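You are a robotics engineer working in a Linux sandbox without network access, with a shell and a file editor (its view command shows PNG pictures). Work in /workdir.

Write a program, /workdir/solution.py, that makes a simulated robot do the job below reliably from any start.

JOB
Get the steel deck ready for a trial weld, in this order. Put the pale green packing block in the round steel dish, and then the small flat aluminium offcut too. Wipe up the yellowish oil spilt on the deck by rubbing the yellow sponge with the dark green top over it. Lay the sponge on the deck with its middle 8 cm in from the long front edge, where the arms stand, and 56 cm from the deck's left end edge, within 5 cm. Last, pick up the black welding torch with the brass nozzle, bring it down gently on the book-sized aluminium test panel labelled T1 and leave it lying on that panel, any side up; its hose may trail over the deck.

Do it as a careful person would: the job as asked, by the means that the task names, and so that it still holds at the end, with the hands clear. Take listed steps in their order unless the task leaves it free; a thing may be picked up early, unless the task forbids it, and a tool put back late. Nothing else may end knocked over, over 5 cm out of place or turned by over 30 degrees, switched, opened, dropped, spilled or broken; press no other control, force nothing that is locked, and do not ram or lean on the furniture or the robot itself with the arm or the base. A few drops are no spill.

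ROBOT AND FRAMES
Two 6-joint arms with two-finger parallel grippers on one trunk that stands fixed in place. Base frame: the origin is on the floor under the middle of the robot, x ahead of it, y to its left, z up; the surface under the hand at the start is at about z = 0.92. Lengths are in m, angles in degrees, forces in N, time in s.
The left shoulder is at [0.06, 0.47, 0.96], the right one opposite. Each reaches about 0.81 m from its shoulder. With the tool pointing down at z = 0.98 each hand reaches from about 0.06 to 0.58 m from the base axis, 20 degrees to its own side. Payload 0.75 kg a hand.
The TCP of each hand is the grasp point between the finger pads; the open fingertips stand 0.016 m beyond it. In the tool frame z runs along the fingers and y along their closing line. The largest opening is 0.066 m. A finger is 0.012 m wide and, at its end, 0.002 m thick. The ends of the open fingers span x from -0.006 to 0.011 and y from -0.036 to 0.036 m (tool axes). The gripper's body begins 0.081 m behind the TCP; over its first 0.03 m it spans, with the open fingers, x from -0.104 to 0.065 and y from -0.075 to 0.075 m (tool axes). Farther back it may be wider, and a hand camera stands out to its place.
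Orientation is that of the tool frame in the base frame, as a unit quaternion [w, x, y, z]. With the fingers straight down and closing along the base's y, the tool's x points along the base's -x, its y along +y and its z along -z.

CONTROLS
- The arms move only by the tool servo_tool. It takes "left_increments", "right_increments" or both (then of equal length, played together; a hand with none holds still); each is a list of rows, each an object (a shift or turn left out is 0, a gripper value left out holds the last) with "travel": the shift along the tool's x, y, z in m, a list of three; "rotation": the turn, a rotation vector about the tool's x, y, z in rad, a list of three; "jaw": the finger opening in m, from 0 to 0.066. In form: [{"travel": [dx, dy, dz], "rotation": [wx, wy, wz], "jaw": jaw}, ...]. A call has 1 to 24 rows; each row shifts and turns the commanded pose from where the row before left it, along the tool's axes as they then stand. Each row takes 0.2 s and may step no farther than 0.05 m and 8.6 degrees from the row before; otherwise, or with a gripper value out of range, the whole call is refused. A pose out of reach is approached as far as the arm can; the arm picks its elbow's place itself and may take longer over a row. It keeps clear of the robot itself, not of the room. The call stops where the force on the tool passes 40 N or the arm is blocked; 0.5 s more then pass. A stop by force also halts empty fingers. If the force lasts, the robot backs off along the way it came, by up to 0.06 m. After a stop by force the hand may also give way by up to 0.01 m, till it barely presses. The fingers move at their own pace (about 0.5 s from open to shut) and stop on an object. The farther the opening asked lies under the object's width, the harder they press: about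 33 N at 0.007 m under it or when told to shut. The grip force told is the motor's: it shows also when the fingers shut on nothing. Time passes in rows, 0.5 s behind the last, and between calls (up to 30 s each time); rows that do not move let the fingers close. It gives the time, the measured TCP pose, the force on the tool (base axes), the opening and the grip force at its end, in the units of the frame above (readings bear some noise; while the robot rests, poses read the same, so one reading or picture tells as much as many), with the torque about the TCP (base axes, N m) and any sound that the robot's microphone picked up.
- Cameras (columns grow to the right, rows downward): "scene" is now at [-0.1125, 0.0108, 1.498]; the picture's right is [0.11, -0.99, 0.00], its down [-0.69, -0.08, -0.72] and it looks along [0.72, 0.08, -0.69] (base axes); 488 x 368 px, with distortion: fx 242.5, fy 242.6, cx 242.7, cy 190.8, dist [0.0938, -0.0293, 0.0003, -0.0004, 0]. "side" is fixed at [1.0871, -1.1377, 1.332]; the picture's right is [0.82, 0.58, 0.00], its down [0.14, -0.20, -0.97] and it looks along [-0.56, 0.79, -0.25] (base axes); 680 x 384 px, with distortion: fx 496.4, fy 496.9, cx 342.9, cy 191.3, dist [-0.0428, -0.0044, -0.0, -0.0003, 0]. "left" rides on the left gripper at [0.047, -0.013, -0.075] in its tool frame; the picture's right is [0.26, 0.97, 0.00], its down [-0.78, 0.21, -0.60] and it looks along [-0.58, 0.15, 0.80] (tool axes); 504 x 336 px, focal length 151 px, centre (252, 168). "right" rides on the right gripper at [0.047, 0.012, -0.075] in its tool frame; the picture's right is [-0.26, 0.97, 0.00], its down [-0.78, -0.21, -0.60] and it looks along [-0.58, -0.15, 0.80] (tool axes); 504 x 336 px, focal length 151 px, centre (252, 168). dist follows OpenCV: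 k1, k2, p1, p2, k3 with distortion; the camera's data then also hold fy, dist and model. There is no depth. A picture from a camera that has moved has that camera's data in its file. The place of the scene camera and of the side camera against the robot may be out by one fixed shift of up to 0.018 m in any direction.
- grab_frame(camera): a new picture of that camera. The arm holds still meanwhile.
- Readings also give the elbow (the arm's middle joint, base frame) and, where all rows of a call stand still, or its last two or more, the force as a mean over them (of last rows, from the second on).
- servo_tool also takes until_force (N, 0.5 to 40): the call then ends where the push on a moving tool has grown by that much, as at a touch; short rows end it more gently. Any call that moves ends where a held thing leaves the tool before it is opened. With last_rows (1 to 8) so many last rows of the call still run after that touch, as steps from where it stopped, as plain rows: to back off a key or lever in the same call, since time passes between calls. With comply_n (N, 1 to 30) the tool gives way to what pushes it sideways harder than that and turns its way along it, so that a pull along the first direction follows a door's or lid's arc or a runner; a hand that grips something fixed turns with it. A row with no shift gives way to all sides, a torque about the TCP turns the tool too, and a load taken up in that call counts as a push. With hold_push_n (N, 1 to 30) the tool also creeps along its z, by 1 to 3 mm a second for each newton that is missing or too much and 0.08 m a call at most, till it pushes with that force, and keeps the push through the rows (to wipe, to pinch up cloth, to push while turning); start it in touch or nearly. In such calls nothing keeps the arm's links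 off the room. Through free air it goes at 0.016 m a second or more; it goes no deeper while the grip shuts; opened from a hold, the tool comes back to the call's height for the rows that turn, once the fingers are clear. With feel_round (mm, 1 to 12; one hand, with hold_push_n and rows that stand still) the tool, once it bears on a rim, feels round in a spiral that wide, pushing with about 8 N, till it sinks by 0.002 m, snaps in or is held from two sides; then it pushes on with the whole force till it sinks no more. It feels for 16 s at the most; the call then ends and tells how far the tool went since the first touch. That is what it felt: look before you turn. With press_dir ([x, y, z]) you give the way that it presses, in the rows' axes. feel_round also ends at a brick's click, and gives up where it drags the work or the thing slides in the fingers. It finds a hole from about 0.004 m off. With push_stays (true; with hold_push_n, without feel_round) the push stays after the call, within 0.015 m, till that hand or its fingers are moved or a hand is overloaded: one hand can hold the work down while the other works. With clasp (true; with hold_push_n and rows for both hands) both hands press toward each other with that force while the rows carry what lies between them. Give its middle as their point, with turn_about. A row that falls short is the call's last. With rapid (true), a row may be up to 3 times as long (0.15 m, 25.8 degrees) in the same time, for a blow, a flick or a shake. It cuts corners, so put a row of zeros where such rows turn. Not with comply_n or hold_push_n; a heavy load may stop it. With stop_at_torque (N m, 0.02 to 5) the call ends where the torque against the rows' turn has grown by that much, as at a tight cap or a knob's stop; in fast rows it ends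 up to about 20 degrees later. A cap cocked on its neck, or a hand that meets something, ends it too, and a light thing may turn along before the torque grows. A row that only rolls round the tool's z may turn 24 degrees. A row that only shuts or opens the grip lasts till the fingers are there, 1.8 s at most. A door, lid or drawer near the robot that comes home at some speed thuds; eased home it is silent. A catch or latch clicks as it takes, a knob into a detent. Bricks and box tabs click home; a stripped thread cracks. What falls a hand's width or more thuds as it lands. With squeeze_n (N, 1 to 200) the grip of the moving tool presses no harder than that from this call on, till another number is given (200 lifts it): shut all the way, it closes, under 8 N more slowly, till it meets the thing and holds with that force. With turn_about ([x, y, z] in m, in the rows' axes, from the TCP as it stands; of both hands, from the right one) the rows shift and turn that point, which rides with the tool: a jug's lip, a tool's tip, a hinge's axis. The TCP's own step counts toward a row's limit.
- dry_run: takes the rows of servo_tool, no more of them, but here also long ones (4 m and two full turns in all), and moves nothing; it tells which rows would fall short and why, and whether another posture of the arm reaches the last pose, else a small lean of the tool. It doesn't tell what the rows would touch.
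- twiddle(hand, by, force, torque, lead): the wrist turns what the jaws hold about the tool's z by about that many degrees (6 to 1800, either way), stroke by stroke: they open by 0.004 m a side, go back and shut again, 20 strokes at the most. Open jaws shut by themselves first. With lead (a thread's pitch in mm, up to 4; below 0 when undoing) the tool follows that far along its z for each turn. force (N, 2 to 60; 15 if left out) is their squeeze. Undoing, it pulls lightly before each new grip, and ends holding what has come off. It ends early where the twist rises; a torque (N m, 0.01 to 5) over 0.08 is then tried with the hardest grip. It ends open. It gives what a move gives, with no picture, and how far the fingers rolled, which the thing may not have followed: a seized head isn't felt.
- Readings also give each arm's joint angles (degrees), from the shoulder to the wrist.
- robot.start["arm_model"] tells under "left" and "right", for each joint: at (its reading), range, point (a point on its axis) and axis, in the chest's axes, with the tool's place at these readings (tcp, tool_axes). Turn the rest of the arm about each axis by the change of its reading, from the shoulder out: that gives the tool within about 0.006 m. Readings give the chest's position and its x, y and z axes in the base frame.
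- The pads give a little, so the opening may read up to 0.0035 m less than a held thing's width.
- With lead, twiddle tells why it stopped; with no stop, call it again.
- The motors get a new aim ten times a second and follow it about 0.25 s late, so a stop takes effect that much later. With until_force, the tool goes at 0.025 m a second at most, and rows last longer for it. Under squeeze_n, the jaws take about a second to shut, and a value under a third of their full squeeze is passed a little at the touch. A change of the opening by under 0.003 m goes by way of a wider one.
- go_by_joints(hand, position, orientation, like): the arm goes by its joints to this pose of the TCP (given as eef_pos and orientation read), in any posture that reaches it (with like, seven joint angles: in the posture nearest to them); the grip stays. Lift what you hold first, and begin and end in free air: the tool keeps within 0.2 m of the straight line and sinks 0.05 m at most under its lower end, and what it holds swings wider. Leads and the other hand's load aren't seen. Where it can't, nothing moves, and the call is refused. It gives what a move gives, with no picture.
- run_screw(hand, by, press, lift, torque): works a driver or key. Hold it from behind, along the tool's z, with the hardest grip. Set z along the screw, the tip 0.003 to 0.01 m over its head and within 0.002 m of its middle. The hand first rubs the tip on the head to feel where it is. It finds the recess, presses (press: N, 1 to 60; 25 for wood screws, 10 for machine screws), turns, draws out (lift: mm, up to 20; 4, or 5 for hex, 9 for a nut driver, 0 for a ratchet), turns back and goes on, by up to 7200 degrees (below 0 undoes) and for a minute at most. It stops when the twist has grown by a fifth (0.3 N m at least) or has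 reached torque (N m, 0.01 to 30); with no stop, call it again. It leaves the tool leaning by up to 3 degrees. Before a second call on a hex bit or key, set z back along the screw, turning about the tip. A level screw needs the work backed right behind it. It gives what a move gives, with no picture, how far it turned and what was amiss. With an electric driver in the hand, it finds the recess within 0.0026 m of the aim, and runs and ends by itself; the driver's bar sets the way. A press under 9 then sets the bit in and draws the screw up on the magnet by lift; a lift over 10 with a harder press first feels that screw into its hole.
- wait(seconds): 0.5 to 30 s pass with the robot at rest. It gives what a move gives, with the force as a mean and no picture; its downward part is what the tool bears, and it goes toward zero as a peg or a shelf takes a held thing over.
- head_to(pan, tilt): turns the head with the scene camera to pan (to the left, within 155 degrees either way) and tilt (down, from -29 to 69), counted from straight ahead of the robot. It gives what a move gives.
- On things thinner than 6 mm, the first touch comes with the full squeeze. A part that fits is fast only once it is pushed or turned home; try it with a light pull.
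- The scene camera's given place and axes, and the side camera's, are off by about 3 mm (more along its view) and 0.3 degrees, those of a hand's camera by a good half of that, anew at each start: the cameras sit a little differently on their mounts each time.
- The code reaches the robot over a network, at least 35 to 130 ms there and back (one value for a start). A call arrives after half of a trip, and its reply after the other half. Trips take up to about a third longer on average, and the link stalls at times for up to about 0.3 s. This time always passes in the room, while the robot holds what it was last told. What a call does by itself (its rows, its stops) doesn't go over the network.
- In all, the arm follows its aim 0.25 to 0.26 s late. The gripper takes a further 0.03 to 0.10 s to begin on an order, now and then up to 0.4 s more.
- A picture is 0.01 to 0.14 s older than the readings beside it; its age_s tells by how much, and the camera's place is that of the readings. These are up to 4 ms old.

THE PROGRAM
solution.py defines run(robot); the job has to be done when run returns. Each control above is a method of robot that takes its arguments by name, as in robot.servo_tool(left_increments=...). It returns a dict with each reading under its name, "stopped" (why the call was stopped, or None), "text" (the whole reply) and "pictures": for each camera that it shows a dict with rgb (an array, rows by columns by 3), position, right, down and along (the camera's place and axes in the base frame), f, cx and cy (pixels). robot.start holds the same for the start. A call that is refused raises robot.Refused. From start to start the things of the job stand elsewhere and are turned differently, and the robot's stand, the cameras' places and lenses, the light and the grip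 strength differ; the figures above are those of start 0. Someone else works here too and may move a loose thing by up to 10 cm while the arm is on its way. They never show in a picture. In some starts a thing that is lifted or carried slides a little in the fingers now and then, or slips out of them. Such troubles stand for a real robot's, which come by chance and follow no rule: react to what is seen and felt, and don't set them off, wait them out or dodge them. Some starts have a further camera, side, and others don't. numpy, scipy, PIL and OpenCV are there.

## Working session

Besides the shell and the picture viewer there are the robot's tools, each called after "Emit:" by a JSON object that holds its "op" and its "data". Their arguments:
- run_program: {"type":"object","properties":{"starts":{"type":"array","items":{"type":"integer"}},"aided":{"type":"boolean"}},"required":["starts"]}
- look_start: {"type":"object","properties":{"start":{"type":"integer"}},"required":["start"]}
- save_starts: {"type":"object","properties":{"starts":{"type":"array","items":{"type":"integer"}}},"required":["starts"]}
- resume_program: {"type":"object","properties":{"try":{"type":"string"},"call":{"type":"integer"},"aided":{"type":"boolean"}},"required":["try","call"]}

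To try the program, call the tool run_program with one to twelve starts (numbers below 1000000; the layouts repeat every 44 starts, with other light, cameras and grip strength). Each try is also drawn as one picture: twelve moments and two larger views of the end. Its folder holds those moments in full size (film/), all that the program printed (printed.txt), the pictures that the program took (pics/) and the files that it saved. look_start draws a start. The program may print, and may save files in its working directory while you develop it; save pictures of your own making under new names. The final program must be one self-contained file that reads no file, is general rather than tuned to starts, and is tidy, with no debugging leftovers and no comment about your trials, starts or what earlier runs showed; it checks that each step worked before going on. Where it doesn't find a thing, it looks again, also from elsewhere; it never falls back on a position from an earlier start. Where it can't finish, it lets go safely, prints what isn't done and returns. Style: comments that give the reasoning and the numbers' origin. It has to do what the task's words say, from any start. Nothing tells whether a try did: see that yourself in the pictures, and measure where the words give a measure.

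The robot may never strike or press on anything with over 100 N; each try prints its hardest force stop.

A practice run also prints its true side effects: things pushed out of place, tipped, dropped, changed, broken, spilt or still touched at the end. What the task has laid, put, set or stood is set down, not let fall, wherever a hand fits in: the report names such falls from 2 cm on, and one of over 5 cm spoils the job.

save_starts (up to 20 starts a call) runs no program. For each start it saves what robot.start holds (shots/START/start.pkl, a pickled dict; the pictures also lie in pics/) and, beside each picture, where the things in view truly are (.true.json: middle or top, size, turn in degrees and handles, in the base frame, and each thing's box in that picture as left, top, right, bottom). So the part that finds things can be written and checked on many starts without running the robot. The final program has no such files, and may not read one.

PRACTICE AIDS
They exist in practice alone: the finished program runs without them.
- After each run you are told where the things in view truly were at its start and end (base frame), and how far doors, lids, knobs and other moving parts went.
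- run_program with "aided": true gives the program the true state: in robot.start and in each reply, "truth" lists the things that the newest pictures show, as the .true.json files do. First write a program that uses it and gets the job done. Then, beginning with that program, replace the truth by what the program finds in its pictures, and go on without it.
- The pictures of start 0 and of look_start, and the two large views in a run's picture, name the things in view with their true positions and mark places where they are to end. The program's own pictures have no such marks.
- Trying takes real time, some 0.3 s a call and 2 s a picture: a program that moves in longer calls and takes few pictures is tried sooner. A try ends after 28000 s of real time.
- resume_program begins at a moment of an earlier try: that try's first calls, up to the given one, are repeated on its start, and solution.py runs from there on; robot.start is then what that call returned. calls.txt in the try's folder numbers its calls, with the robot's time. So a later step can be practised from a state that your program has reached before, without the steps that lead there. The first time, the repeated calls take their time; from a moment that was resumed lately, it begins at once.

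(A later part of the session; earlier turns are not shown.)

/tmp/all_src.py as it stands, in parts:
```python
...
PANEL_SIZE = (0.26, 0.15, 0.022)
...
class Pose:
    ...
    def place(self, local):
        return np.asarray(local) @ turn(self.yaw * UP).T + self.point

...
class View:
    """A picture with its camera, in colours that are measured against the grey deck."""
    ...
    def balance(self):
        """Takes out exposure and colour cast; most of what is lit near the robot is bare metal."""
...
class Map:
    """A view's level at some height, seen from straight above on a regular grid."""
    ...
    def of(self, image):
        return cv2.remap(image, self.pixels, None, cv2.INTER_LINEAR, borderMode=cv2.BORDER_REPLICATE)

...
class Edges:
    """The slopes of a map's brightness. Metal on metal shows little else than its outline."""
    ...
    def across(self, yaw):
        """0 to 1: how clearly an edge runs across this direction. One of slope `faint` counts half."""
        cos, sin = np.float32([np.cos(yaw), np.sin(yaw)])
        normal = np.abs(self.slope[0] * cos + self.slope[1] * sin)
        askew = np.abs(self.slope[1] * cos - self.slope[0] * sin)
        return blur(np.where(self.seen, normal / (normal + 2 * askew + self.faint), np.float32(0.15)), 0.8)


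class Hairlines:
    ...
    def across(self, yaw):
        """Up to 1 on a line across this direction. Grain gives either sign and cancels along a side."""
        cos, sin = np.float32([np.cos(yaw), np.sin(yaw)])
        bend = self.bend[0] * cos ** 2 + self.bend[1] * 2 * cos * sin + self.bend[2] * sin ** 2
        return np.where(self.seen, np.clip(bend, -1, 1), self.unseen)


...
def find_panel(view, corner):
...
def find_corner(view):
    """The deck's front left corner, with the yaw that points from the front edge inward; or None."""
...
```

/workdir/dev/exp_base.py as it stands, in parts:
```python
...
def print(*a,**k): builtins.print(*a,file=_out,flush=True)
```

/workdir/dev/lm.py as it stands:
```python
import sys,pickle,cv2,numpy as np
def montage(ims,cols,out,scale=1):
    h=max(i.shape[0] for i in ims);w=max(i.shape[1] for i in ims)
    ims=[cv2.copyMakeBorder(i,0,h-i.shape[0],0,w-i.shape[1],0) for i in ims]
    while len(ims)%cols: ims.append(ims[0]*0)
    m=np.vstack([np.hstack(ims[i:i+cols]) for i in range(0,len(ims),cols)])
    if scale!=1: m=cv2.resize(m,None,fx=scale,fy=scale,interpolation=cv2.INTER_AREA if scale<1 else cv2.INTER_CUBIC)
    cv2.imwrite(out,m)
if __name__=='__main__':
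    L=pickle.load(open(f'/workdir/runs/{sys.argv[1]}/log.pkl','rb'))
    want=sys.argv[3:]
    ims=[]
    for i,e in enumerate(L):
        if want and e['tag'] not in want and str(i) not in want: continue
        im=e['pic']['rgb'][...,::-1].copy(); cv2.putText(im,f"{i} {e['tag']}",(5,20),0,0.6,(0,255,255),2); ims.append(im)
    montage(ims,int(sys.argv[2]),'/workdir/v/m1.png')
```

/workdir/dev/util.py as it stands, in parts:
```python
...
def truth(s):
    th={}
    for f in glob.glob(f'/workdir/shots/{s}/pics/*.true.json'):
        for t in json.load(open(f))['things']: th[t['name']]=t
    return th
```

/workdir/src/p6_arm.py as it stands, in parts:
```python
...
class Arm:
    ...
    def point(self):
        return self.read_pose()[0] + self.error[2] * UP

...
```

View /workdir/runs/029_start1002/film.png

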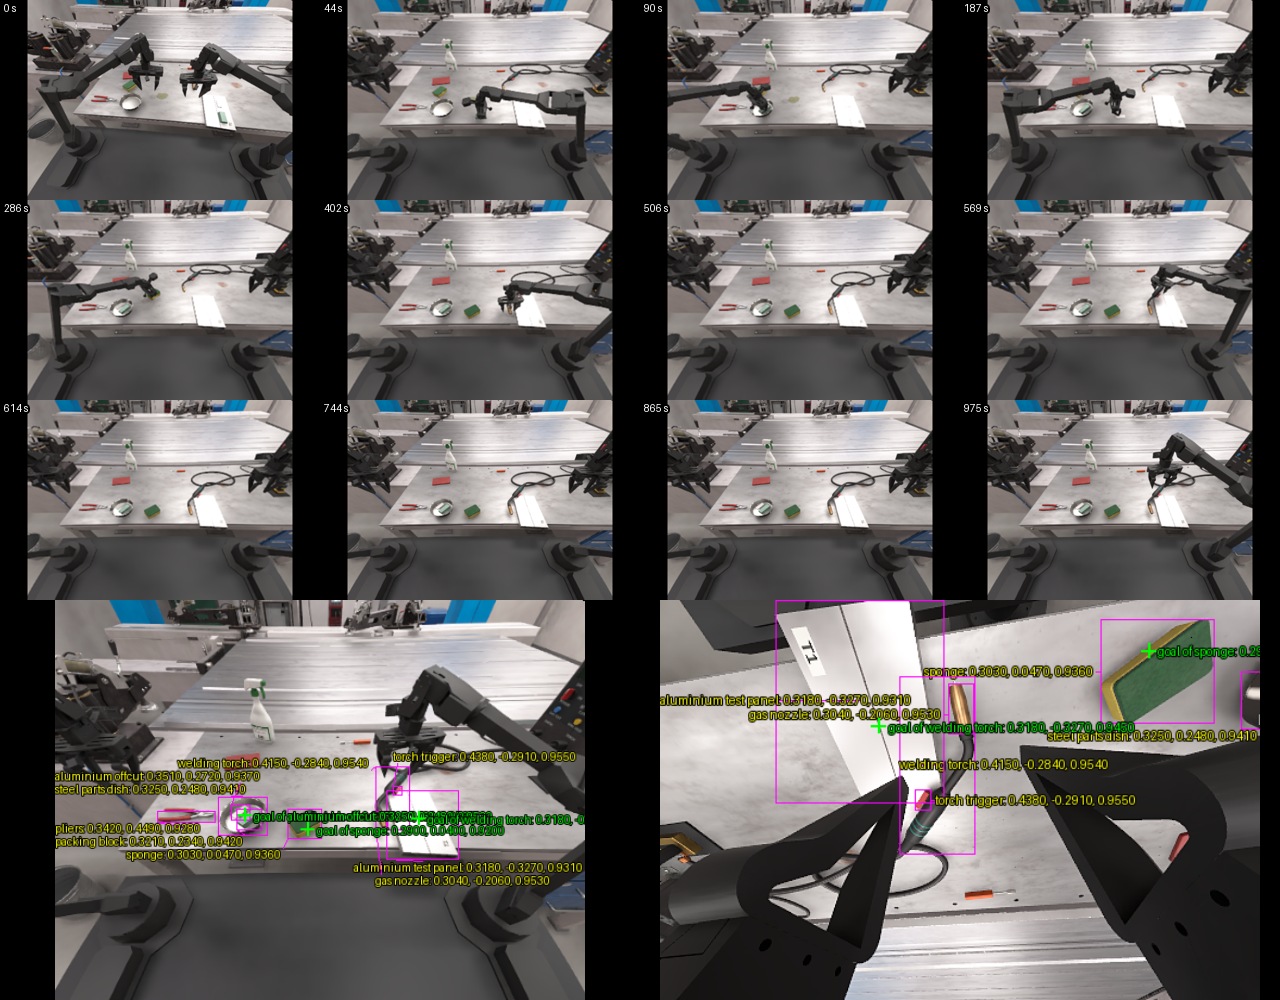

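View /workdir/runs/029_start173/film.png

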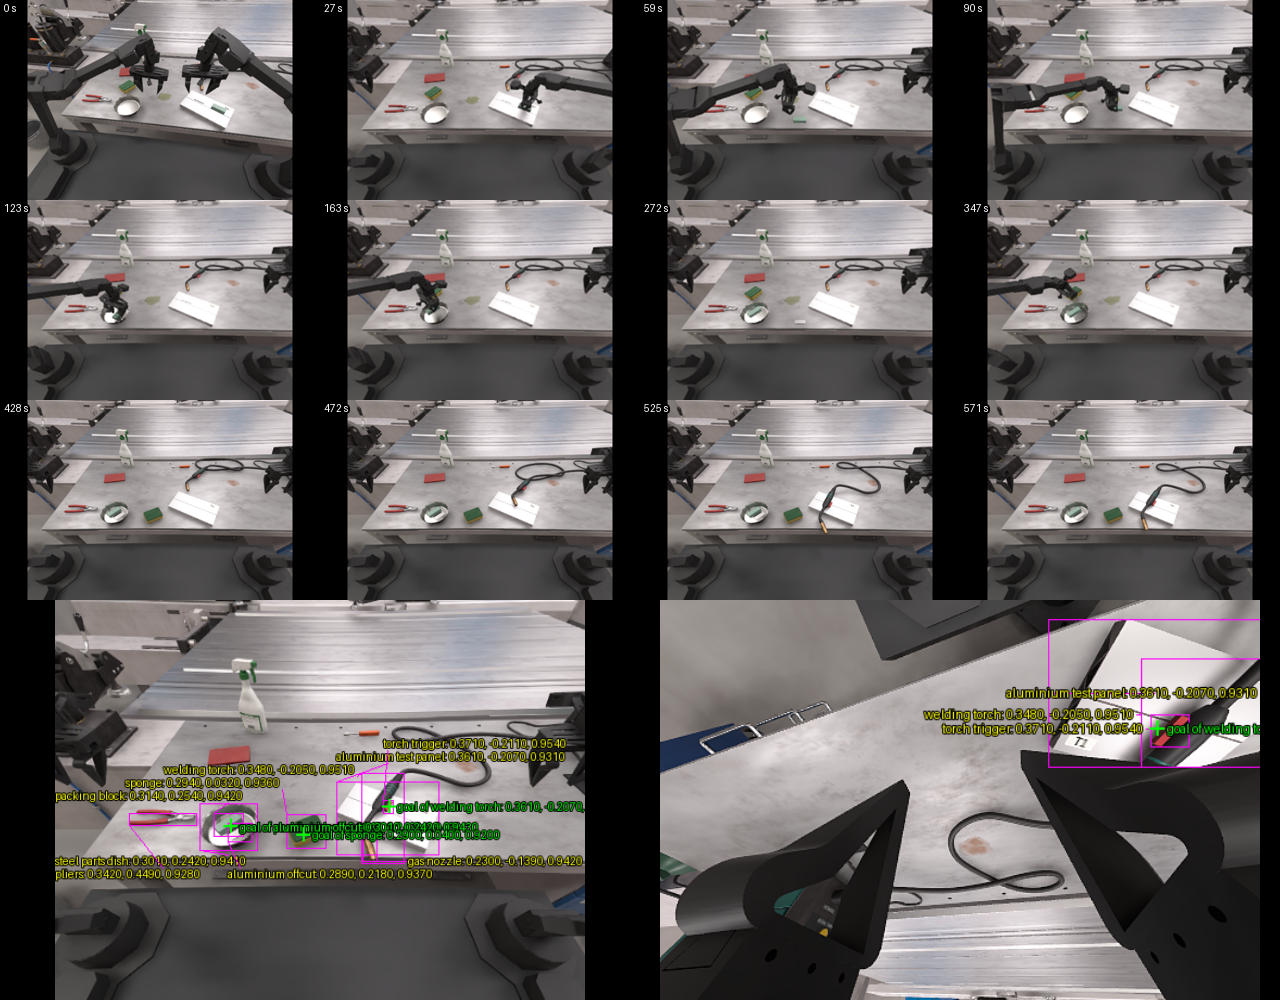

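```bash
cd /workdir && ls runs/029_start1002/pics | grep png | tr '\n' ' '; echo; grep grab_frame runs/029_start1002/calls.txt | awk '{printf "%s:%s ", $1,$2}'; echo; echo; ls runs/029_start173/pics | grep png | tr '\n' ' '; echo;  grep grab_frame runs/029_start173/calls.txt | awk '{printf "%s:%s ", $1,$2}'; cat dev/mm.py; cat dev/spy.py; cat runs/029_start173/pics/*right.json | head -30
```

```text
000_left.png 000_right.png 000_scene.png 000_side.png 007_scene.png 009_scene.png 013_right.png 015_right.png 051_scene.png 055_left.png 057_left.png 074_left.png 089_left.png 095_scene.png 099_right.png 103_right.png 106_right.png 138_scene.png 141_left.png 144_left.png 160_left.png 175_left.png 180_scene.png 183_left.png 188_left.png 230_scene.png 260_scene.png 262_scene.png 265_right.png 267_right.png 303_scene.png 306_right.png 308_right.png 333_scene.png 336_right.png 338_right.png 367_scene.png 370_right.png 372_right.png 395_scene.png 398_right.png 400_right.png 423_scene.png 426_right.png 431_right.png 454_scene.png 457_right.png 459_right.png 492_scene.png 494_scene.png 496_scene.png 500_right.png 504_right.png 530_scene.png 533_right.png 535_right.png 567_scene.png 570_right.png 573_right.png 596_scene.png 599_right.png 602_right.png 624_scene.png 627_right.png 629_right.png 651_scene.png 654_right.png 657_right.png 680_scene.png 683_right.png 685_right.png 707_scene.png 710_right.png 713_right.png 735_scene.png 738_right.png 740_right.png 763_scene.png 766_right.png 768_right.png 790_scene.png 793_right.png 795_right.png 818_scene.png 821_right.png 825_right.png 847_scene.png 850_right.png 853_right.png 
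6:7.8 8:9.5 11:17.7 13:19.0 43:57.5 46:65.6 48:67.2 62:85.3 75:98.0 80:102.9 83:109.9 86:121.9 88:129.1 116:171.0 119:179.9 121:187.4 135:211.1 149:223.7 154:230.2 157:238.7 161:244.8 200:299.9 229:331.2 231:335.8 234:343.1 236:344.2 270:380.7 273:387.4 275:388.7 299:412.1 302:418.0 304:419.1 332:448.3 335:454.6 337:455.7 359:478.5 362:484.7 364:486.1 386:507.7 389:513.8 394:517.6 416:539.3 419:545.5 421:546.8 453:577.2 455:581.4 457:583.4 461:588.3 465:591.5 490:615.7 493:621.5 495:622.6 526:653.0 529:659.2 532:661.2 555:684.4 558:690.6 561:692.5 583:714.4 586:720.4 588:721.6 610:744.0 613:750.4 616:752.3 639:775.3 642:781.5 644:782.6 666:804.2 669:810.3 672:812.2 694:834.2 697:840.1 699:841.4 722:865.1 725:871.2 727:872.4 749:894.2 752:900.5 754:901.6 777:924.9 780:931.2 784:933.9 806:956.4 809:962.9 812:964.9 

000_left.png 000_right.png 000_scene.png 000_side.png 007_scene.png 009_scene.png 013_right.png 015_right.png 049_scene.png 053_left.png 056_left.png 067_scene.png 071_left.png 074_left.png 101_scene.png 105_left.png 107_left.png 129_scene.png 132_left.png 136_left.png 151_left.png 166_left.png 171_scene.png 174_right.png 178_right.png 181_right.png 185_right.png 188_right.png 192_right.png 195_right.png 225_scene.png 228_left.png 232_left.png 245_left.png 260_left.png 265_scene.png 268_left.png 272_left.png 317_scene.png 342_scene.png 344_scene.png 347_right.png 351_right.png 381_scene.png 384_right.png 386_right.png 429_scene.png 432_right.png 434_right.png 471_scene.png 
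6:8.0 8:9.7 11:18.0 13:19.2 41:52.8 44:60.6 47:62.6 56:73.0 59:80.7 62:82.6 84:109.5 87:116.3 89:117.6 108:138.9 111:145.5 114:147.6 128:161.4 141:173.3 146:178.2 149:184.1 152:192.1 155:200.3 158:208.4 161:216.3 164:228.1 167:236.4 194:274.1 197:282.1 200:289.9 212:310.1 226:322.8 231:329.3 234:337.0 238:342.8 280:400.8 304:428.1 306:431.7 309:437.9 313:440.6 342:471.5 345:477.6 347:478.8 388:525.0 391:531.0 393:532.2 429:570.7 import sys,pickle,cv2
from lm import montage
ims=[];C={}
for a in sys.argv[2:]:
    r,i=a.split(':')
    for k in i.split(','):
        if r not in C: C[r]=pickle.load(open(f'/workdir/runs/{r}/log.pkl','rb'))
        e=C[r][int(k)];im=e['pic']['rgb'][...,::-1].copy();cv2.putText(im,f"{r[-6:]} {k} {e['tag']}",(5,20),0,0.6,(0,255,255),2);ims.append(im)
montage(ims,int(sys.argv[1]),'/workdir/v/m1.png')


# ======================= development only
import pickle as _pickle, time as _time
_out=open('out.txt','w')
def note(*a):
    print(*[np.round(x,4) if isinstance(x,(np.ndarray,float,np.floating)) else x for x in a],file=_out,flush=True)
np.set_printoptions(suppress=True,linewidth=200)
_arms={}
_init=Arm.__init__
def _ini(self,robot,side): _init(self,robot,side); _arms[side]=self
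Arm.__init__=_ini
class Spy:
    def __init__(s,robot):
        s._r=robot;s.start=robot.start;s.Refused=robot.Refused;s.log=[];s.truth={};s.last=robot.start;s.n=0;s.tag='';s.upd(robot.start)
    def upd(s,r):
        for t in r.get('truth') or []: s.truth[t['name']]=t
    def __getattr__(s,k):
        f=getattr(s._r,k)
        def g(**kw):
            r=f(**kw);s.upd(r);s.n+=1
            if k=='grab_frame':
                c=kw['camera'];s.log.append(dict(tag=s.tag,n=s.n,cam=c,pic=r['pictures'][c],r={a:b for a,b in s.last.items() if a!='pictures'},truth=dict(s.truth),seen=r.get('truth')))
                note(f'  #{s.n} PIC {len(s.log)-1} {c} {s.tag}')
            elif 'clock' in r:
                s.last=r
                for h in SIDES:
                    if h+'_increments' in kw or kw.get('hand')==h:
                        o={a:b for a,b in kw.items() if 'increments' not in a and a not in('press_dir','like','orientation','hand')}
                        q=r[h+'_orientation'];z=Rotation.from_quat([q[1],q[2],q[3],q[0]]).as_matrix()[:,2]
                        A=_arms.get(h)
                        d=f"d{np.round((np.array(r[h+'_eef_pos'])-A.aim)*1000).astype(int).tolist()} t{np.degrees(np.cross(A.aim_axes[:,2],z))[:2].round(1).tolist()}" if A else ''
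                        note(f"  #{s.n} {r['clock']} {h[0]}{len(kw.get(h+'_increments',[]))} {o or ''} {r[h+'_eef_pos']} {d} F{np.round(r[h+'_contact_force']).astype(int).tolist()} e{r[h+'_joint angles'][3]:.0f} j{r[h+'_joint angles'][4]:.0f},{r[h+'_joint angles'][5]:.0f} w={r[h+'_gripper_width']} g={r[h+'_grasp_force']}",(r['stopped'] or '')[:200],*[l[:150] for l in r['text'].split('\n') if 'out of reach' in l],*[f'{a}={b}' for a,b in r.items() if 'sound' in a or 'heard' in a or 'microph' in a])
            return r
        return g
    def save(s):
        for e in s.log:
            e['pic']=dict(e['pic'])
        _pickle.dump(s.log,open('log.pkl','wb'))
def _f(x):
    if isinstance(x,Pose): return f"P({x.point[0]:.3f},{x.point[1]:.3f},{x.point[2]:.3f},{np.degrees(wrap(x.yaw)):.0f}{'' if x.size is None else ' w%.0f'%(x.size[1]*1000)})"
    if isinstance(x,Grip): return f"G({x.name} {x.side} p{np.degrees(x.pitch):.0f} r{np.degrees(x.roll):.0f} o{x.offset*1000:.0f})"
    if isinstance(x,Arm): return x.side
    if isinstance(x,View) or callable(x): return '.'
    if isinstance(x,(tuple,list)): return '('+','.join(_f(y) for y in x)+')'
    if isinstance(x,(np.ndarray,float,np.floating)): return str(np.round(x,3))
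    return str(x)
def _trace(cls,n):
    f=getattr(cls,n)
    def g(self,*a,**k):
        note('>',n,*[_f(x) for x in a]); old=self.robot.tag; self.robot.tag=n[:6]+':'+next((getattr(x,'name',x) for x in a if isinstance(x,(str,Grip))),'')
        try: r=f(self,*a,**k)
        except Setback as e:
            note('<!',n,e); raise
        finally: self.robot.tag=old
        if r is not None: note('<',n,_f(r))
        if n=='survey': note('   known',*[k+_f(v) for k,v in self.known.items()],'corner',_f(self.corner),'bias',_f(self.head_error),'oil',None if self.oil is None else (len(self.oil),_f(self.oil.mean(0))))
        if n=='survey' and self.robot.truth: note('   truth',*[f"{k}{v.get('centre',v.get('top'))}{v.get('yaw','')}" for k,v in self.robot.truth.items()])
        return r
    setattr(cls,n,g)
for _n in('survey','glance','sight','take','grasp','carry','set_down','stage','let_go','drag_free'): _trace(Cell,_n)
for _n in('search','put_in_dish','nudge_sponge','wipe','wipe_and_lay','draw_torch_near','lay_torch'): _trace(Job,_n)
def _score(n):
    f=globals()[n]
    def g(view,*a,**k):
        r=f(view,*a,**k)
        if view.tcp is not None or r[0]<ENOUGH[n[5:]]+.06: note('     ',n,'%.2f'%r[0],_f(r[1]),*([np.degrees(r[2][:2]).round(1),round(r[2][2]*1000,1)] if len(r)>2 and r[2] is not None and view.tcp is not None else []))
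        return r
    globals()[n]=g
for _n in('find_panel','find_dish','find_block','find_offcut','find_sponge','find_torch'): _score(_n)
_oil=oil_spots
def oil_spots(v,m,h,l):
    r=_oil(v,m,h,l); note('      oil',[(len(p),p.mean(0)[:2].round(3).tolist()) for p in r]); return r
_run=run
def run(robot):
    s=Spy(robot)
    try: _run(s)
    finally: s.save(); note('calls',s.n,'pics',len(s.log),'cpu',_time.process_time())
{"position": [0.2216, -0.0966, 1.2169], "right": [0.2552, 0.9669, -0.0117], "down": [0.7802, -0.1988, 0.5931], "along": [0.5711, -0.1605, -0.8051], "f": 150.8, "cx": 252.0, "cy": 168.0, "age_s": 0.097}{"position": [0.3065, -0.3148, 1.1048], "right": [-0.7015, 0.7123, 0.0214], "down": [0.545, 0.5168, 0.6602], "along": [0.4592, 0.4748, -0.7508], "f": 150.8, "cx": 252.0, "cy": 168.0, "age_s": 0.081}{"position": [0.3059, -0.3076, 1.0796], "right": [-0.7076, 0.7063, 0.0224], "down": [0.5427, 0.5228, 0.6575], "along": [0.4526, 0.4774, -0.7532], "f": 150.8, "cx": 252.0, "cy": 168.0, "age_s": 0.097}{"position": [0.3199, -0.1779, 1.132], "right": [0.7017, 0.712, -0.0252], "down": [0.5838, -0.5543, 0.5932], "along": [0.4084, -0.431, -0.8047], "f": 150.8, "cx": 252.0, "cy": 168.0, "age_s": 0.071}{"position": [0.3181, -0.1153, 1.1317], "right": [0.7011, 0.7128, -0.0194], "down": [0.5812, -0.5554, 0.5948], "along": [0.4132, -0.4283, -0.8037], "f": 150.8, "cx": 252.0, "cy": 168.0, "age_s": 0.08}{"position": [0.2658, -0.1538, 1.1251], "right": [0.7019, 0.7111, -0.0411], "down": [0.5884, -0.5464, 0.5959], "along": [0.4013, -0.4425, -0.8019], "f": 150.8, "cx": 252.0, "cy": 168.0, "age_s": 0.074}{"position": [0.2893, -0.2204, 1.1266], "right": [0.7023, 0.711, -0.0373], "down": [0.5891, -0.551, 0.5911], "along": [0.3997, -0.437, -0.8057], "f": 150.8, "cx": 252.0, "cy": 168.0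, "age_s": 0.086}{"position": [0.3545, -0.2209, 1.1318], "right": [0.702, 0.7119, -0.0165], "down": [0.5807, -0.5589, 0.592], "along": [0.4122, -0.4251, -0.8057], "f": 150.8, "cx": 252.0, "cy": 168.0, "age_s": 0.071}{"position": [0.3579, -0.2158, 1.1013], "right": [-0.708, 0.7059, 0.0212], "down": [0.5439, 0.5259, 0.6539], "along": [0.4504, 0.4744, -0.7563], "f": 150.8, "cx": 252.0, "cy": 168.0, "age_s": 0.095}{"position": [0.3576, -0.2127, 1.0766], "right": [-0.7101, 0.7038, 0.0216], "down": [0.5421, 0.5269, 0.6546], "along": [0.4493, 0.4765, -0.7556], "f": 150.8, "cx": 252.0, "cy": 168.0, "age_s": 0.097}{"position": [0.4513, -0.1868, 1.0522], "right": [0.2973, 0.9494, 0.1007], "down": [0.4494, -0.2321, 0.8627], "along": [0.8425, -0.2113, -0.4957], "f": 150.8, "cx": 252.0, "cy": 168.0, "age_s": 0.069}{"position": [0.4571, -0.1894, 1.0243], "right": [0.237, 0.9667, 0.0968], "down": [0.4664, -0.2005, 0.8616], "along": [0.8522, -0.1591, -0.4983], "f": 150.8, "cx": 252.0, "cy": 168.0, "age_s": 0.066}{"position": [0.5126, -0.2655, 1.0663], "right": [0.8317, 0.5529, 0.0495], "down": [0.3189, -0.5489, 0.7726], "along": [0.4544, -0.6269, -0.633], "f": 150.8, "cx": 252.0, "cy": 168.0, "age_s": 0.088}{"position": [0.513, -0.2663, 1.0455], "right": [0.8026, 0.5938, 0.0571], "down": [0.3385, -0.5322, 0.776], "along": [0.4911, -0.6035, -0.6281], "f": 150.8, "cx": 252.0, "cy": 168.0, "age_s": 0.077}{"position": [0.3793, -0.1624, 1.1069], "right": [0.6667, 0.7453, -0.0084], "down": [0.6038, -0.5334, 0.5923], "along": [0.437, -0.4, -0.8057], "f": 150.8, "cx": 252.0, "cy": 168.0, "age_s": 0.075}{"position": [0.3782, -0.1593, 1.0836], "right": [0.6669, 0.7451, -0.0031], "down": [0.6011, -0.5355, 0.5932], "along": [0.4404, -0.3975, -0.805], "f": 150.8, "cx": 252.0, "cy": 168.0, "age_s": 0.074}
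```

```bash
cd /workdir && cat > dev/pm.py <<'E'
# pm.py COLS run:a,b,c  -> montage of the run's own pictures by number prefix
import sys,cv2,glob
from lm import montage
ims=[]
for a in sys.argv[2:]:
    r,i=a.split(':')
    for k in i.split(','):
        f=glob.glob(f'/workdir/runs/{r}/pics/{int(k):03d}_*.png')[0]
        im=cv2.imread(f)
        if 'scene' in f: im=cv2.resize(im[90:270,110:380],(504,336),interpolation=cv2.INTER_CUBIC)
        cv2.putText(im,f"{r[-6:]} {f.split('/')[-1]}",(5,20),0,0.6,(0,255,255),2);ims.append(im)
montage(ims,int(sys.argv[1]),'/workdir/v/m1.png')
E
cd dev && python3 pm.py 3 029_start173:49,56,67,74,101,107,129,136,151,166,171,225
```

```text
(no output)
```

View /workdir/v/m1.png

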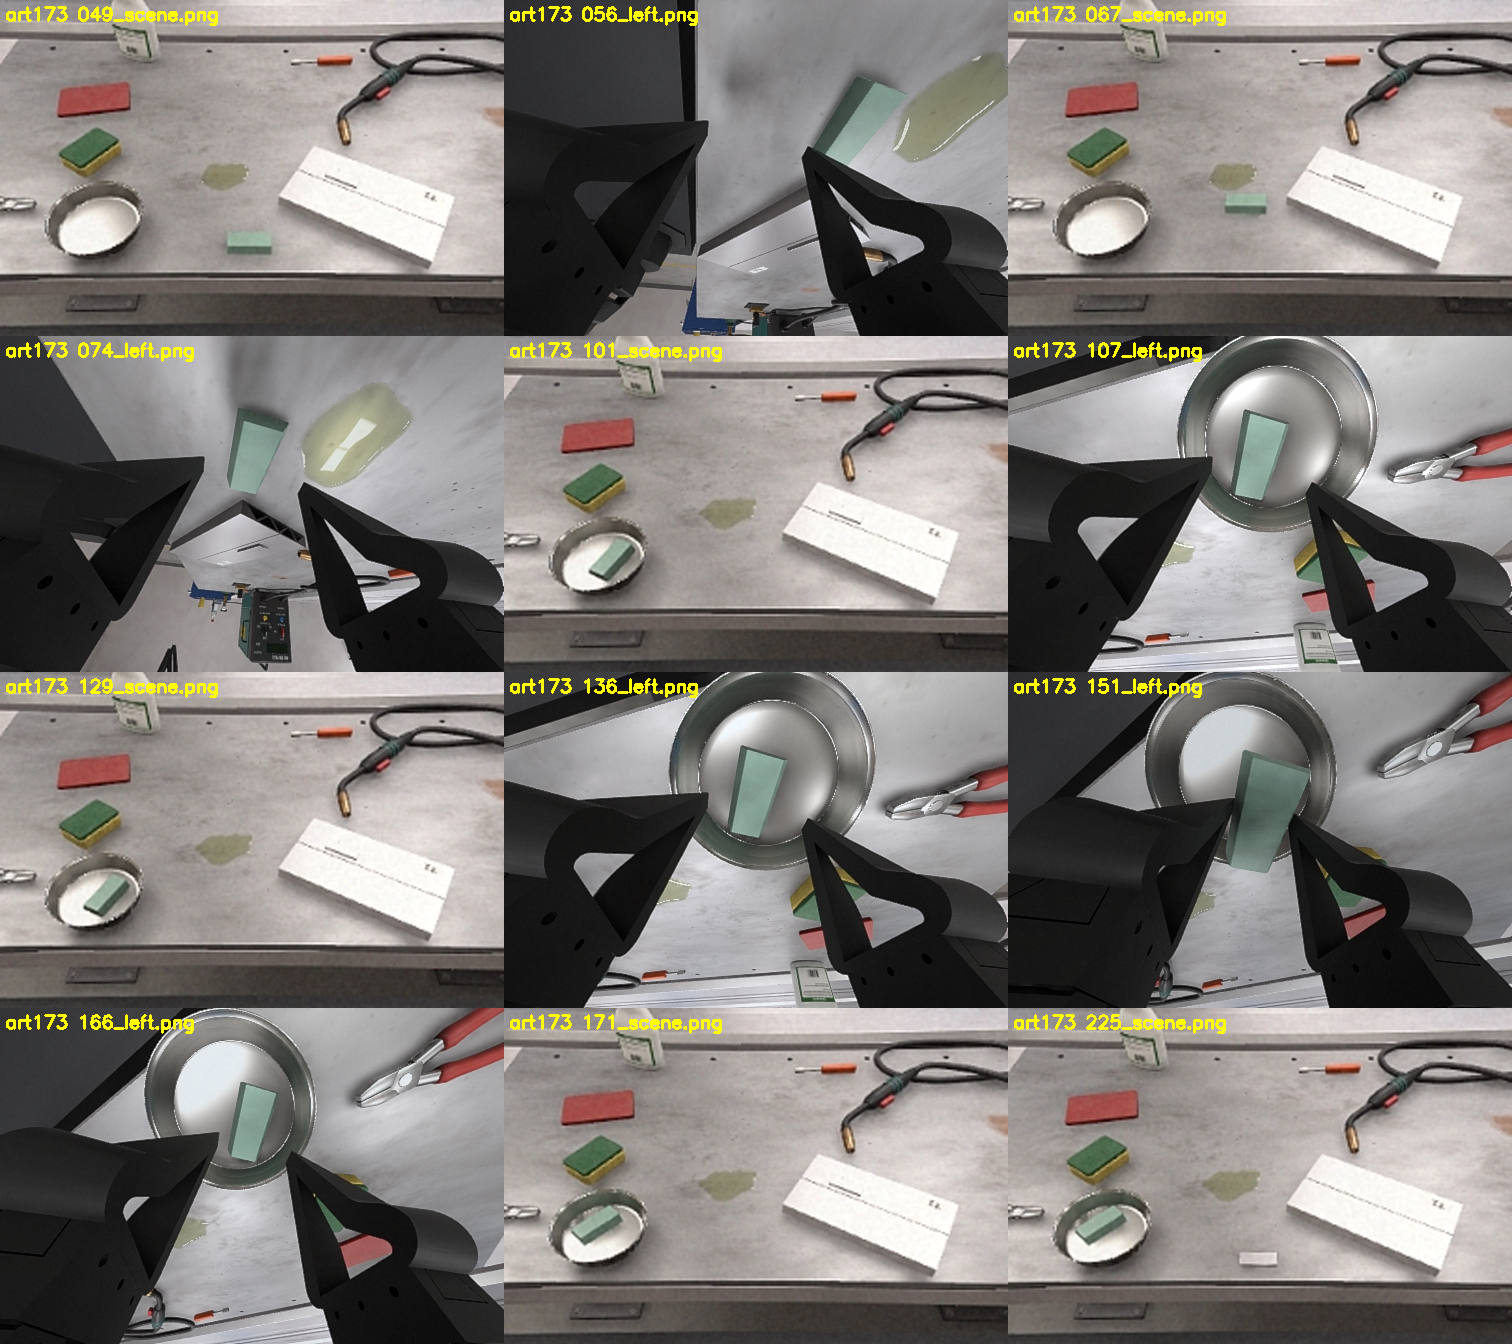

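```bash
cd /workdir/dev && python3 pm.py 3 029_start1002:262,265,267,303,306,308,333,338,367,423,431,454; sed -n '228,305p' ../runs/029_start1002/calls.txt | awk '{printf "%s:%s:%s ", $1,$2,substr($4,1,5)}'; cat e13.py
```

```text
228:331.2:head_ 229:331.2:grab_ 230:335.7:head_ 231:335.8:grab_ 232:341.8:servo 233:343.0:servo 234:343.1:grab_ 235:344.1:servo 236:344.2:grab_ 237:345.5:servo 238:346.3:servo 239:347.1:servo 240:347.9:servo 241:348.6:servo 242:349.4:servo 243:350.2:servo 244:351.0:servo 245:352.4:servo 246:353.1:servo 247:355.0:servo 248:356.2:servo 249:360.0:servo 250:361.2:servo 251:361.9:servo 252:362.7:servo 253:363.5:servo 254:364.3:servo 255:365.1:servo 256:365.8:servo 257:366.6:servo 258:367.4:servo 259:368.2:servo 260:369.0:servo 261:370.9:servo 262:371.6:servo 263:373.2:servo 264:374.2:servo 265:375.4:servo 266:376.4:servo 267:378.8:servo 268:379.5:go_by 269:380.6:head_ 270:380.7:grab_ 271:386.4:servo 272:387.4:servo 273:387.4:grab_ 274:388.7:servo 275:388.7:grab_ 276:390.0:servo 277:390.9:servo 278:391.6:servo 279:392.4:servo 280:393.2:servo 281:394.0:servo 282:394.8:servo 283:395.5:servo 284:396.3:servo 285:397.1:servo 286:398.1:servo 287:398.9:servo 288:399.6:servo 289:400.4:servo 290:402.0:servo 291:403.6:servo 292:404.6:servo 293:405.5:servo 294:407.0:servo 295:408.0:servo 296:410.2:servo 297:411.0:go_by 298:412.0:head_ 299:412.1:grab_ 300:416.9:servo 301:417.9:servo 302:418.0:grab_ 303:419.0:servo 304:419.1:grab_ 305:420.3:servo # practice only: let the held thing go at chosen distances from the dish's middle, to test the recovery
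_carry=Cell.carry
DROPS={}
def carry2(self,grip,pose,clearance=0.025):
    todo=DROPS.get(grip.name)
    if todo and gap(pose.point,self.known['dish'].point)<0.09:
        d=todo.pop(0);arm=self.arms[grip.side];dish=self.known['dish'].point
        way=heading(bearing(np.array([0.3,-0.35,0])-dish))
        _carry(self,grip,Pose(at_height(dish+d*way,DISH_FLOOR_Z),pose.yaw,pose.size),clearance)
        print('drop',grip.name,d,np.round(arm.point,3))
        arm.set_jaw(0.06);arm.load=None
        raise Setback('test drop')
    return _carry(self,grip,pose,clearance)
Cell.carry=carry2
def run(robot):
    job=Job(robot)
    k=int(abs(robot.start['left_eef_pos'][0])*1e4)%3
    DROPS['block']=[[0.095,0.04],[0.075,0.03],[0.055,0.11]][k]
    DROPS['offcut']=[[0.075],[0.05],[0.09]][k]
    for n in ('block','offcut'):
        print(n,job.insist(job.put_in_dish,n))
    job.let_go()
```

View /workdir/v/m1.png

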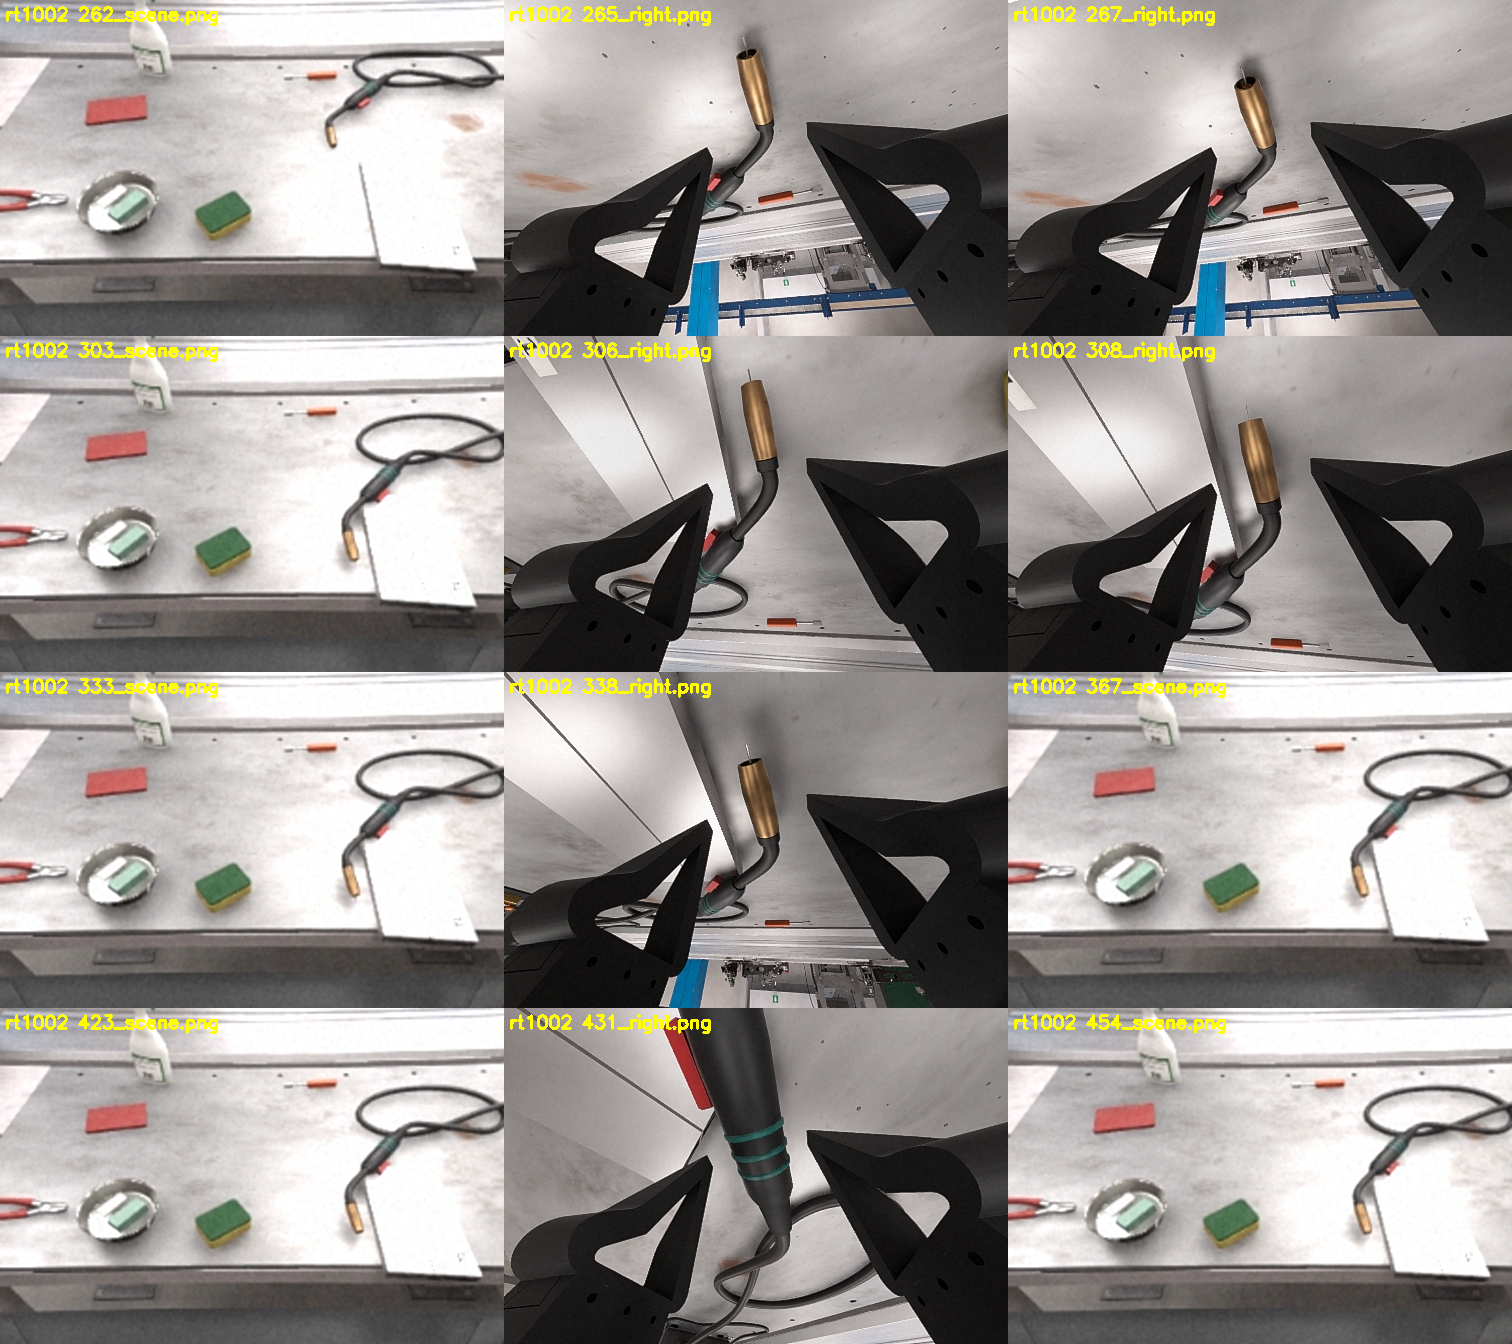

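```bash
cd /workdir/dev && cat core.py; cat > t60.py <<'E'
import sys,glob,json,cv2,numpy as np
sys.path.insert(0,'/workdir')
import importlib.util
src=''.join(open(f).read() for f in sorted(glob.glob('/workdir/src/p*.py')))
exec(src)
def load(f):
    p=json.load(open(f[:-4]+'.json'));p['rgb']=cv2.imread(f)[...,::-1].copy();return p
if __name__=='__main__':
  r=sys.argv[1]
  fs=sorted(glob.glob(f'/workdir/runs/{r}/pics/*_scene.png'))[1:int(sys.argv[2])]
  c=None
  for f in fs:
    v=View(load(f)).balance()
    if c is None: c=find_corner(v)
    s,p=find_panel(v,c)
    print(f[-14:],'%.2f'%s,p.point.round(3),round(np.degrees(p.yaw)))
E
python3 t60.py 029_start1002 16
```

```text
import glob,pickle,sys,json
_src=''.join(open(f).read() for f in sorted(glob.glob('/workdir/src/p*.py')))
open('/tmp/all_src.py','w').write(_src)
exec(compile(_src,'/tmp/all_src.py','exec'))
from lm import montage
from util import load,truth
np.set_printoptions(precision=3,suppress=True,linewidth=200)
def rpose(r,h):
    q=r[h+'_orientation']; return np.array(r[h+'_eef_pos']),Rotation.from_quat([q[1],q[2],q[3],q[0]]).as_matrix()
def hview(pic,r,h):
    v=View(pic);p,R=rpose(r,h);v.tcp=p
    for b in finger_bulks(r[h+'_gripper_width']): v.hide(b@R.T+p,4)
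    v.hidden[300:]=True
    return v.balance()
def log(run): return pickle.load(open(glob.glob(f'/workdir/runs/{run}/log.pkl')[0],'rb'))
def bgr(v): return np.clip(v.rgb[...,::-1],0,255).astype(np.uint8).copy()
def dots(im,uv,c=(0,0,255),sc=1,r=1):
    for u,w in np.reshape(uv,(-1,2)):
        if abs(u)<3000 and abs(w)<3000: cv2.circle(im,(int(((u+.5)*sc-.5)*8),int(((w+.5)*sc-.5)*8)),int(8*r),c,-1,cv2.LINE_AA,3)
def poly(im,uv,c=(0,0,255),sc=1):
    cv2.polylines(im,[np.clip(((np.array(uv)+.5)*sc-.5)*8,-30000,30000).astype(np.int32)],True,c,1,cv2.LINE_AA,3)
def hide_arm(v,r,h):
    p,R=rpose(r,h);cube=np.array([(x,y,z) for x in(-1,1) for y in(-1,1) for z in(-1,1)])
    ch=[SHOULDER[h],np.array(r[h+'_elbow']),p-.2*R[:,2]]
    for a,b in zip(ch,ch[1:]): v.hide(np.vstack([a+.035*cube,b+.035*cube]),1)
    v.hide(np.vstack([cube*(.065,.08,.06)+(-.02,0,-.14),cube*(.01,.04,0)+(0,0,.016)])@R.T+p,1)
def sview(pic,r):
    v=View(pic)
    for h in SIDES: hide_arm(v,r,h)
    return v.balance()
def scenes(pat='*',tags=None):
    for f in sorted(glob.glob(f'/workdir/runs/{pat}/log.pkl')):
        for i,e in enumerate(pickle.load(open(f,'rb'))):
            if e['cam']=='scene' and (tags is None or e['tag'] in tags): yield f.split('/')[-2]+f':{i}',sview(e['pic'],e['r']),e['truth']
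def starts(rng=range(44)):
    for s in rng:
        d=load(s); yield str(s),sview(d['pictures']['scene'],d),truth(s)
/007_scene.png 0.41 [ 0.295 -0.103  0.92 ] -90
/009_scene.png 0.40 [ 0.328 -0.322  0.92 ] -6
/051_scene.png 0.41 [ 0.295 -0.103  0.92 ] -90
/095_scene.png 0.41 [ 0.328 -0.322  0.92 ] -6
/138_scene.png 0.42 [ 0.325 -0.316  0.92 ] -3
/180_scene.png 0.42 [ 0.325 -0.319  0.92 ] -3
/230_scene.png 0.42 [ 0.334 -0.322  0.92 ] -6
/260_scene.png 0.41 [ 0.295 -0.106  0.92 ] -90
/262_scene.png 0.42 [ 0.295 -0.109  0.92 ] -90
/303_scene.png 0.48 [ 0.331 -0.319  0.92 ] -3
/333_scene.png 0.49 [ 0.331 -0.322  0.92 ] -3
/367_scene.png 0.50 [ 0.331 -0.325  0.92 ] -3
/395_scene.png 0.51 [ 0.331 -0.325  0.92 ] -3
/423_scene.png 0.51 [ 0.331 -0.328  0.92 ] -3
/454_scene.png 0.49 [ 0.334 -0.328  0.92 ] -3
```

```bash
cd /workdir/dev && cat > t61.py <<'E'
from t60 import *
from lm import montage
ims=[]
for f in ['007','262']:
    p=load(f'/workdir/runs/029_start1002/pics/{f}_scene.png');v=View(p).balance()
    c=find_corner(v)
    level=Map(v,c.place((0.21,-0.8,PANEL_SIZE[2])),(0.33,0.62),0.003)
    rgb=level.of(v.rgb)[::-1,::-1]
    ims.append(cv2.resize(np.uint8(np.clip((rgb[...,::-1]-170)*3,0,255)),None,fx=1.7,fy=1.7))
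    e=Edges(v,level,0.012)
    a=np.dstack([e.across(0),e.across(np.pi/2),level.of(v.rgb.min(2))>245])[::-1,::-1]
    ims.append(cv2.resize(np.uint8(np.clip(a*255,0,255)),None,fx=1.7,fy=1.7))
    print(p['rgb'][170:200:5,320:360:5].reshape(-1,3).T)
montage(ims,2,'/workdir/v/m1.png')
E
python3 t61.py
```

```text
[[251 255 254 255 253 255 241 238 255 255 251 255 255 255 241 236 254 255
  255 253 253 253 252 250 255 255 252 255 254 255 249 245 255 252 254 255
  255 249 255 252 255 254 254 244 254 254 253 255]
 [253 255 255 255 253 255 235 229 253 255 250 255 255 255 234 228 254 255
  255 253 254 250 244 245 255 255 253 255 251 254 244 241 255 254 255 255
  255 251 255 247 255 255 254 243 252 255 251 255]
 [252 255 254 255 254 255 231 226 255 255 252 255 255 255 229 224 254 254
  255 250 255 250 243 240 255 255 252 255 252 255 241 237 255 253 255 255
  255 248 255 246 255 255 252 242 253 255 252 252]]
[[255 253 252 255 253 254 241 238 255 254 255 255 255 255 243 242 253 251
  255 255 255 251 251 253 255 254 254 255 250 255 246 248 254 255 253 255
  255 253 254 252 255 255 254 255 247 248 255 255]
 [255 255 254 255 254 255 234 229 255 255 253 255 255 255 236 236 253 251
  253 255 255 253 248 246 254 254 255 255 250 255 241 239 253 255 253 255
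  255 252 255 253 254 255 253 255 247 250 255 253]
 [255 255 252 255 254 255 233 228 255 255 252 254 255 255 234 230 254 252
  254 255 255 249 245 243 255 253 255 255 252 255 238 238 255 255 254 255
  255 252 255 250 255 255 255 255 250 250 255 252]]
```

View /workdir/v/m1.png

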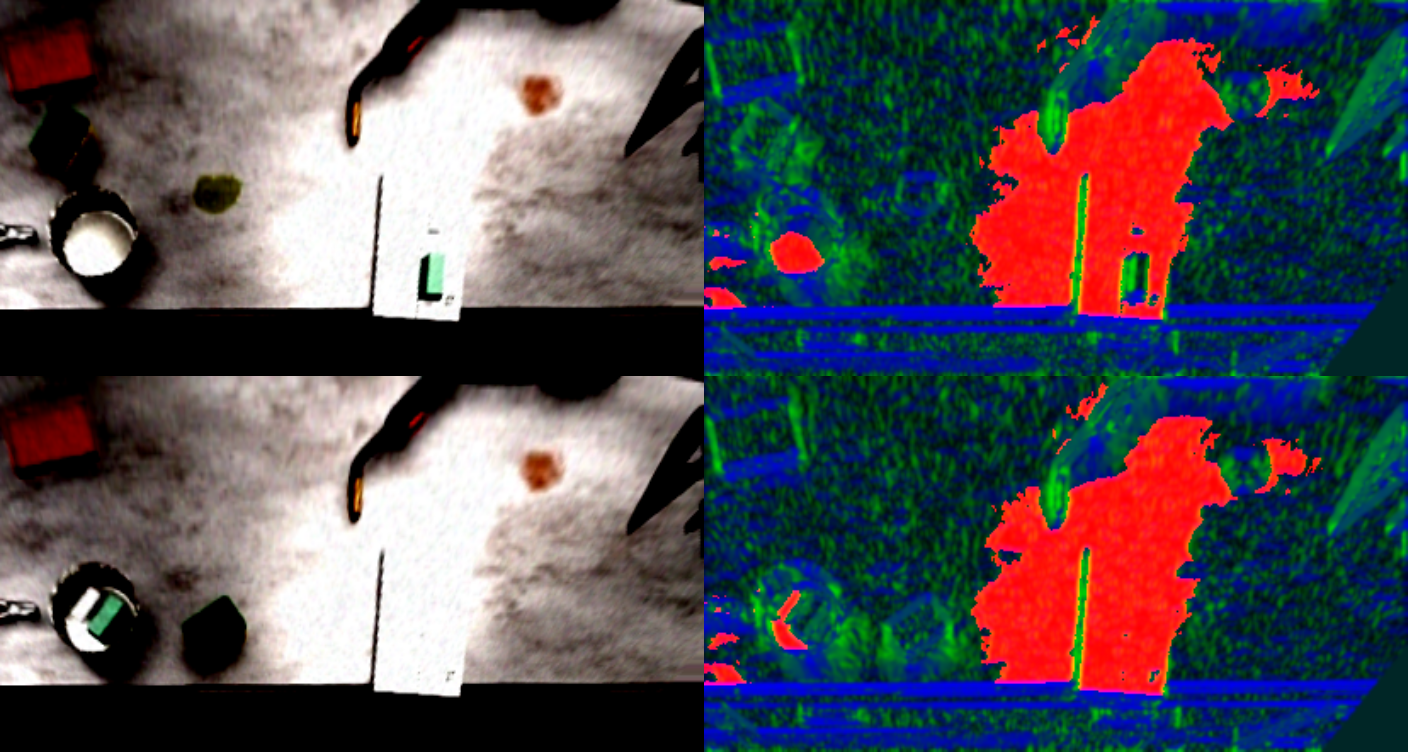

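```bash
cd /workdir/dev && cat util.py | head -30; ls ../runs | wc -l; cat > t62.py <<'E'
# dataset of head pictures with the panel's truth
from t60 import *
import pickle,os,re
from util import truth
out=[];seen=set()
for d in sorted(glob.glob('/workdir/runs/*_start*'),reverse=True):
    s=int(d.split('start')[-1])
    fs=sorted(glob.glob(d+'/pics/*_scene.png'))
    if s in seen or len(fs)<8 or int(os.path.basename(d)[:3])<10: continue
    seen.add(s)
    t=truth(s%44)
    t=t['aluminium test panel'] if isinstance(t,dict) else [x for x in t if x['name']=='aluminium test panel'][0]
    c=None
    for k in (1,2):
        v=View(load(fs[k])).balance();c=c or find_corner(v)
    if c is None: print('no corner',d);continue
    for k in (2,len(fs)//2,):
        p=load(fs[k])
        if abs(p['along'][1])>0.05: continue
        out.append((f'{s}:{os.path.basename(fs[k])[:3]}',p,(c.point,c.yaw),t['centre'],t['yaw']))
pickle.dump(out,open('/tmp/panels.pkl','wb'));print(len(out),len(seen))
E
python3 t62.py
```

```text
import pickle,json,cv2,numpy as np,glob
from scipy.spatial.transform import Rotation as Rot
def camR(p): return np.array([p['right'],p['down'],p['along']],float)
def proj(p,X,R=None,t=None):
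    R=camR(p) if R is None else R; t=np.array(p['position']) if t is None else t
    c=(np.atleast_2d(X)-t)@R.T
    x=c[:,0]/c[:,2];y=c[:,1]/c[:,2]
    if p.get('dist') is not None:
        k1,k2,p1,p2,k3=p['dist'];r2=x*x+y*y;g=1+k1*r2+k2*r2*r2+k3*r2**3
        x,y=x*g+2*p1*x*y+p2*(r2+2*x*x),y*g+p1*(r2+2*y*y)+2*p2*x*y
    return np.c_[p['f']*x+p['cx'],p.get('fy',p['f'])*y+p['cy']]
def ortho(p,z,xr,yr,res=0.001,R=None,t=None):
    xs=np.arange(xr[1],xr[0],-res);ys=np.arange(yr[1],yr[0],-res)
    X,Y=np.meshgrid(xs,ys,indexing='ij')
    uv=proj(p,np.c_[X.ravel(),Y.ravel(),np.full(X.size,z)],R,t).astype(np.float32)
    return cv2.remap(p['rgb'],uv[:,0].reshape(X.shape),uv[:,1].reshape(X.shape),cv2.INTER_CUBIC)
def boxpts(t):
    s=np.array(t['size'])/2;a=np.radians(t['yaw']);c,n=np.cos(a),np.sin(a)
    P=np.array([[i,j,k] for i in(-1,1) for j in(-1,1) for k in(-1,1)])*s
    return P@np.array([[c,n,0],[-n,c,0],[0,0,1]])+t['centre']
def load(s): return pickle.load(open(f'/workdir/shots/{s}/start.pkl','rb'))
def truth(s):
    th={}
    for f in glob.glob(f'/workdir/shots/{s}/pics/*.true.json'):
        for t in json.load(open(f))['things']: th[t['name']]=t
    return th
125
no corner /workdir/runs/017_start96
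132 67
```

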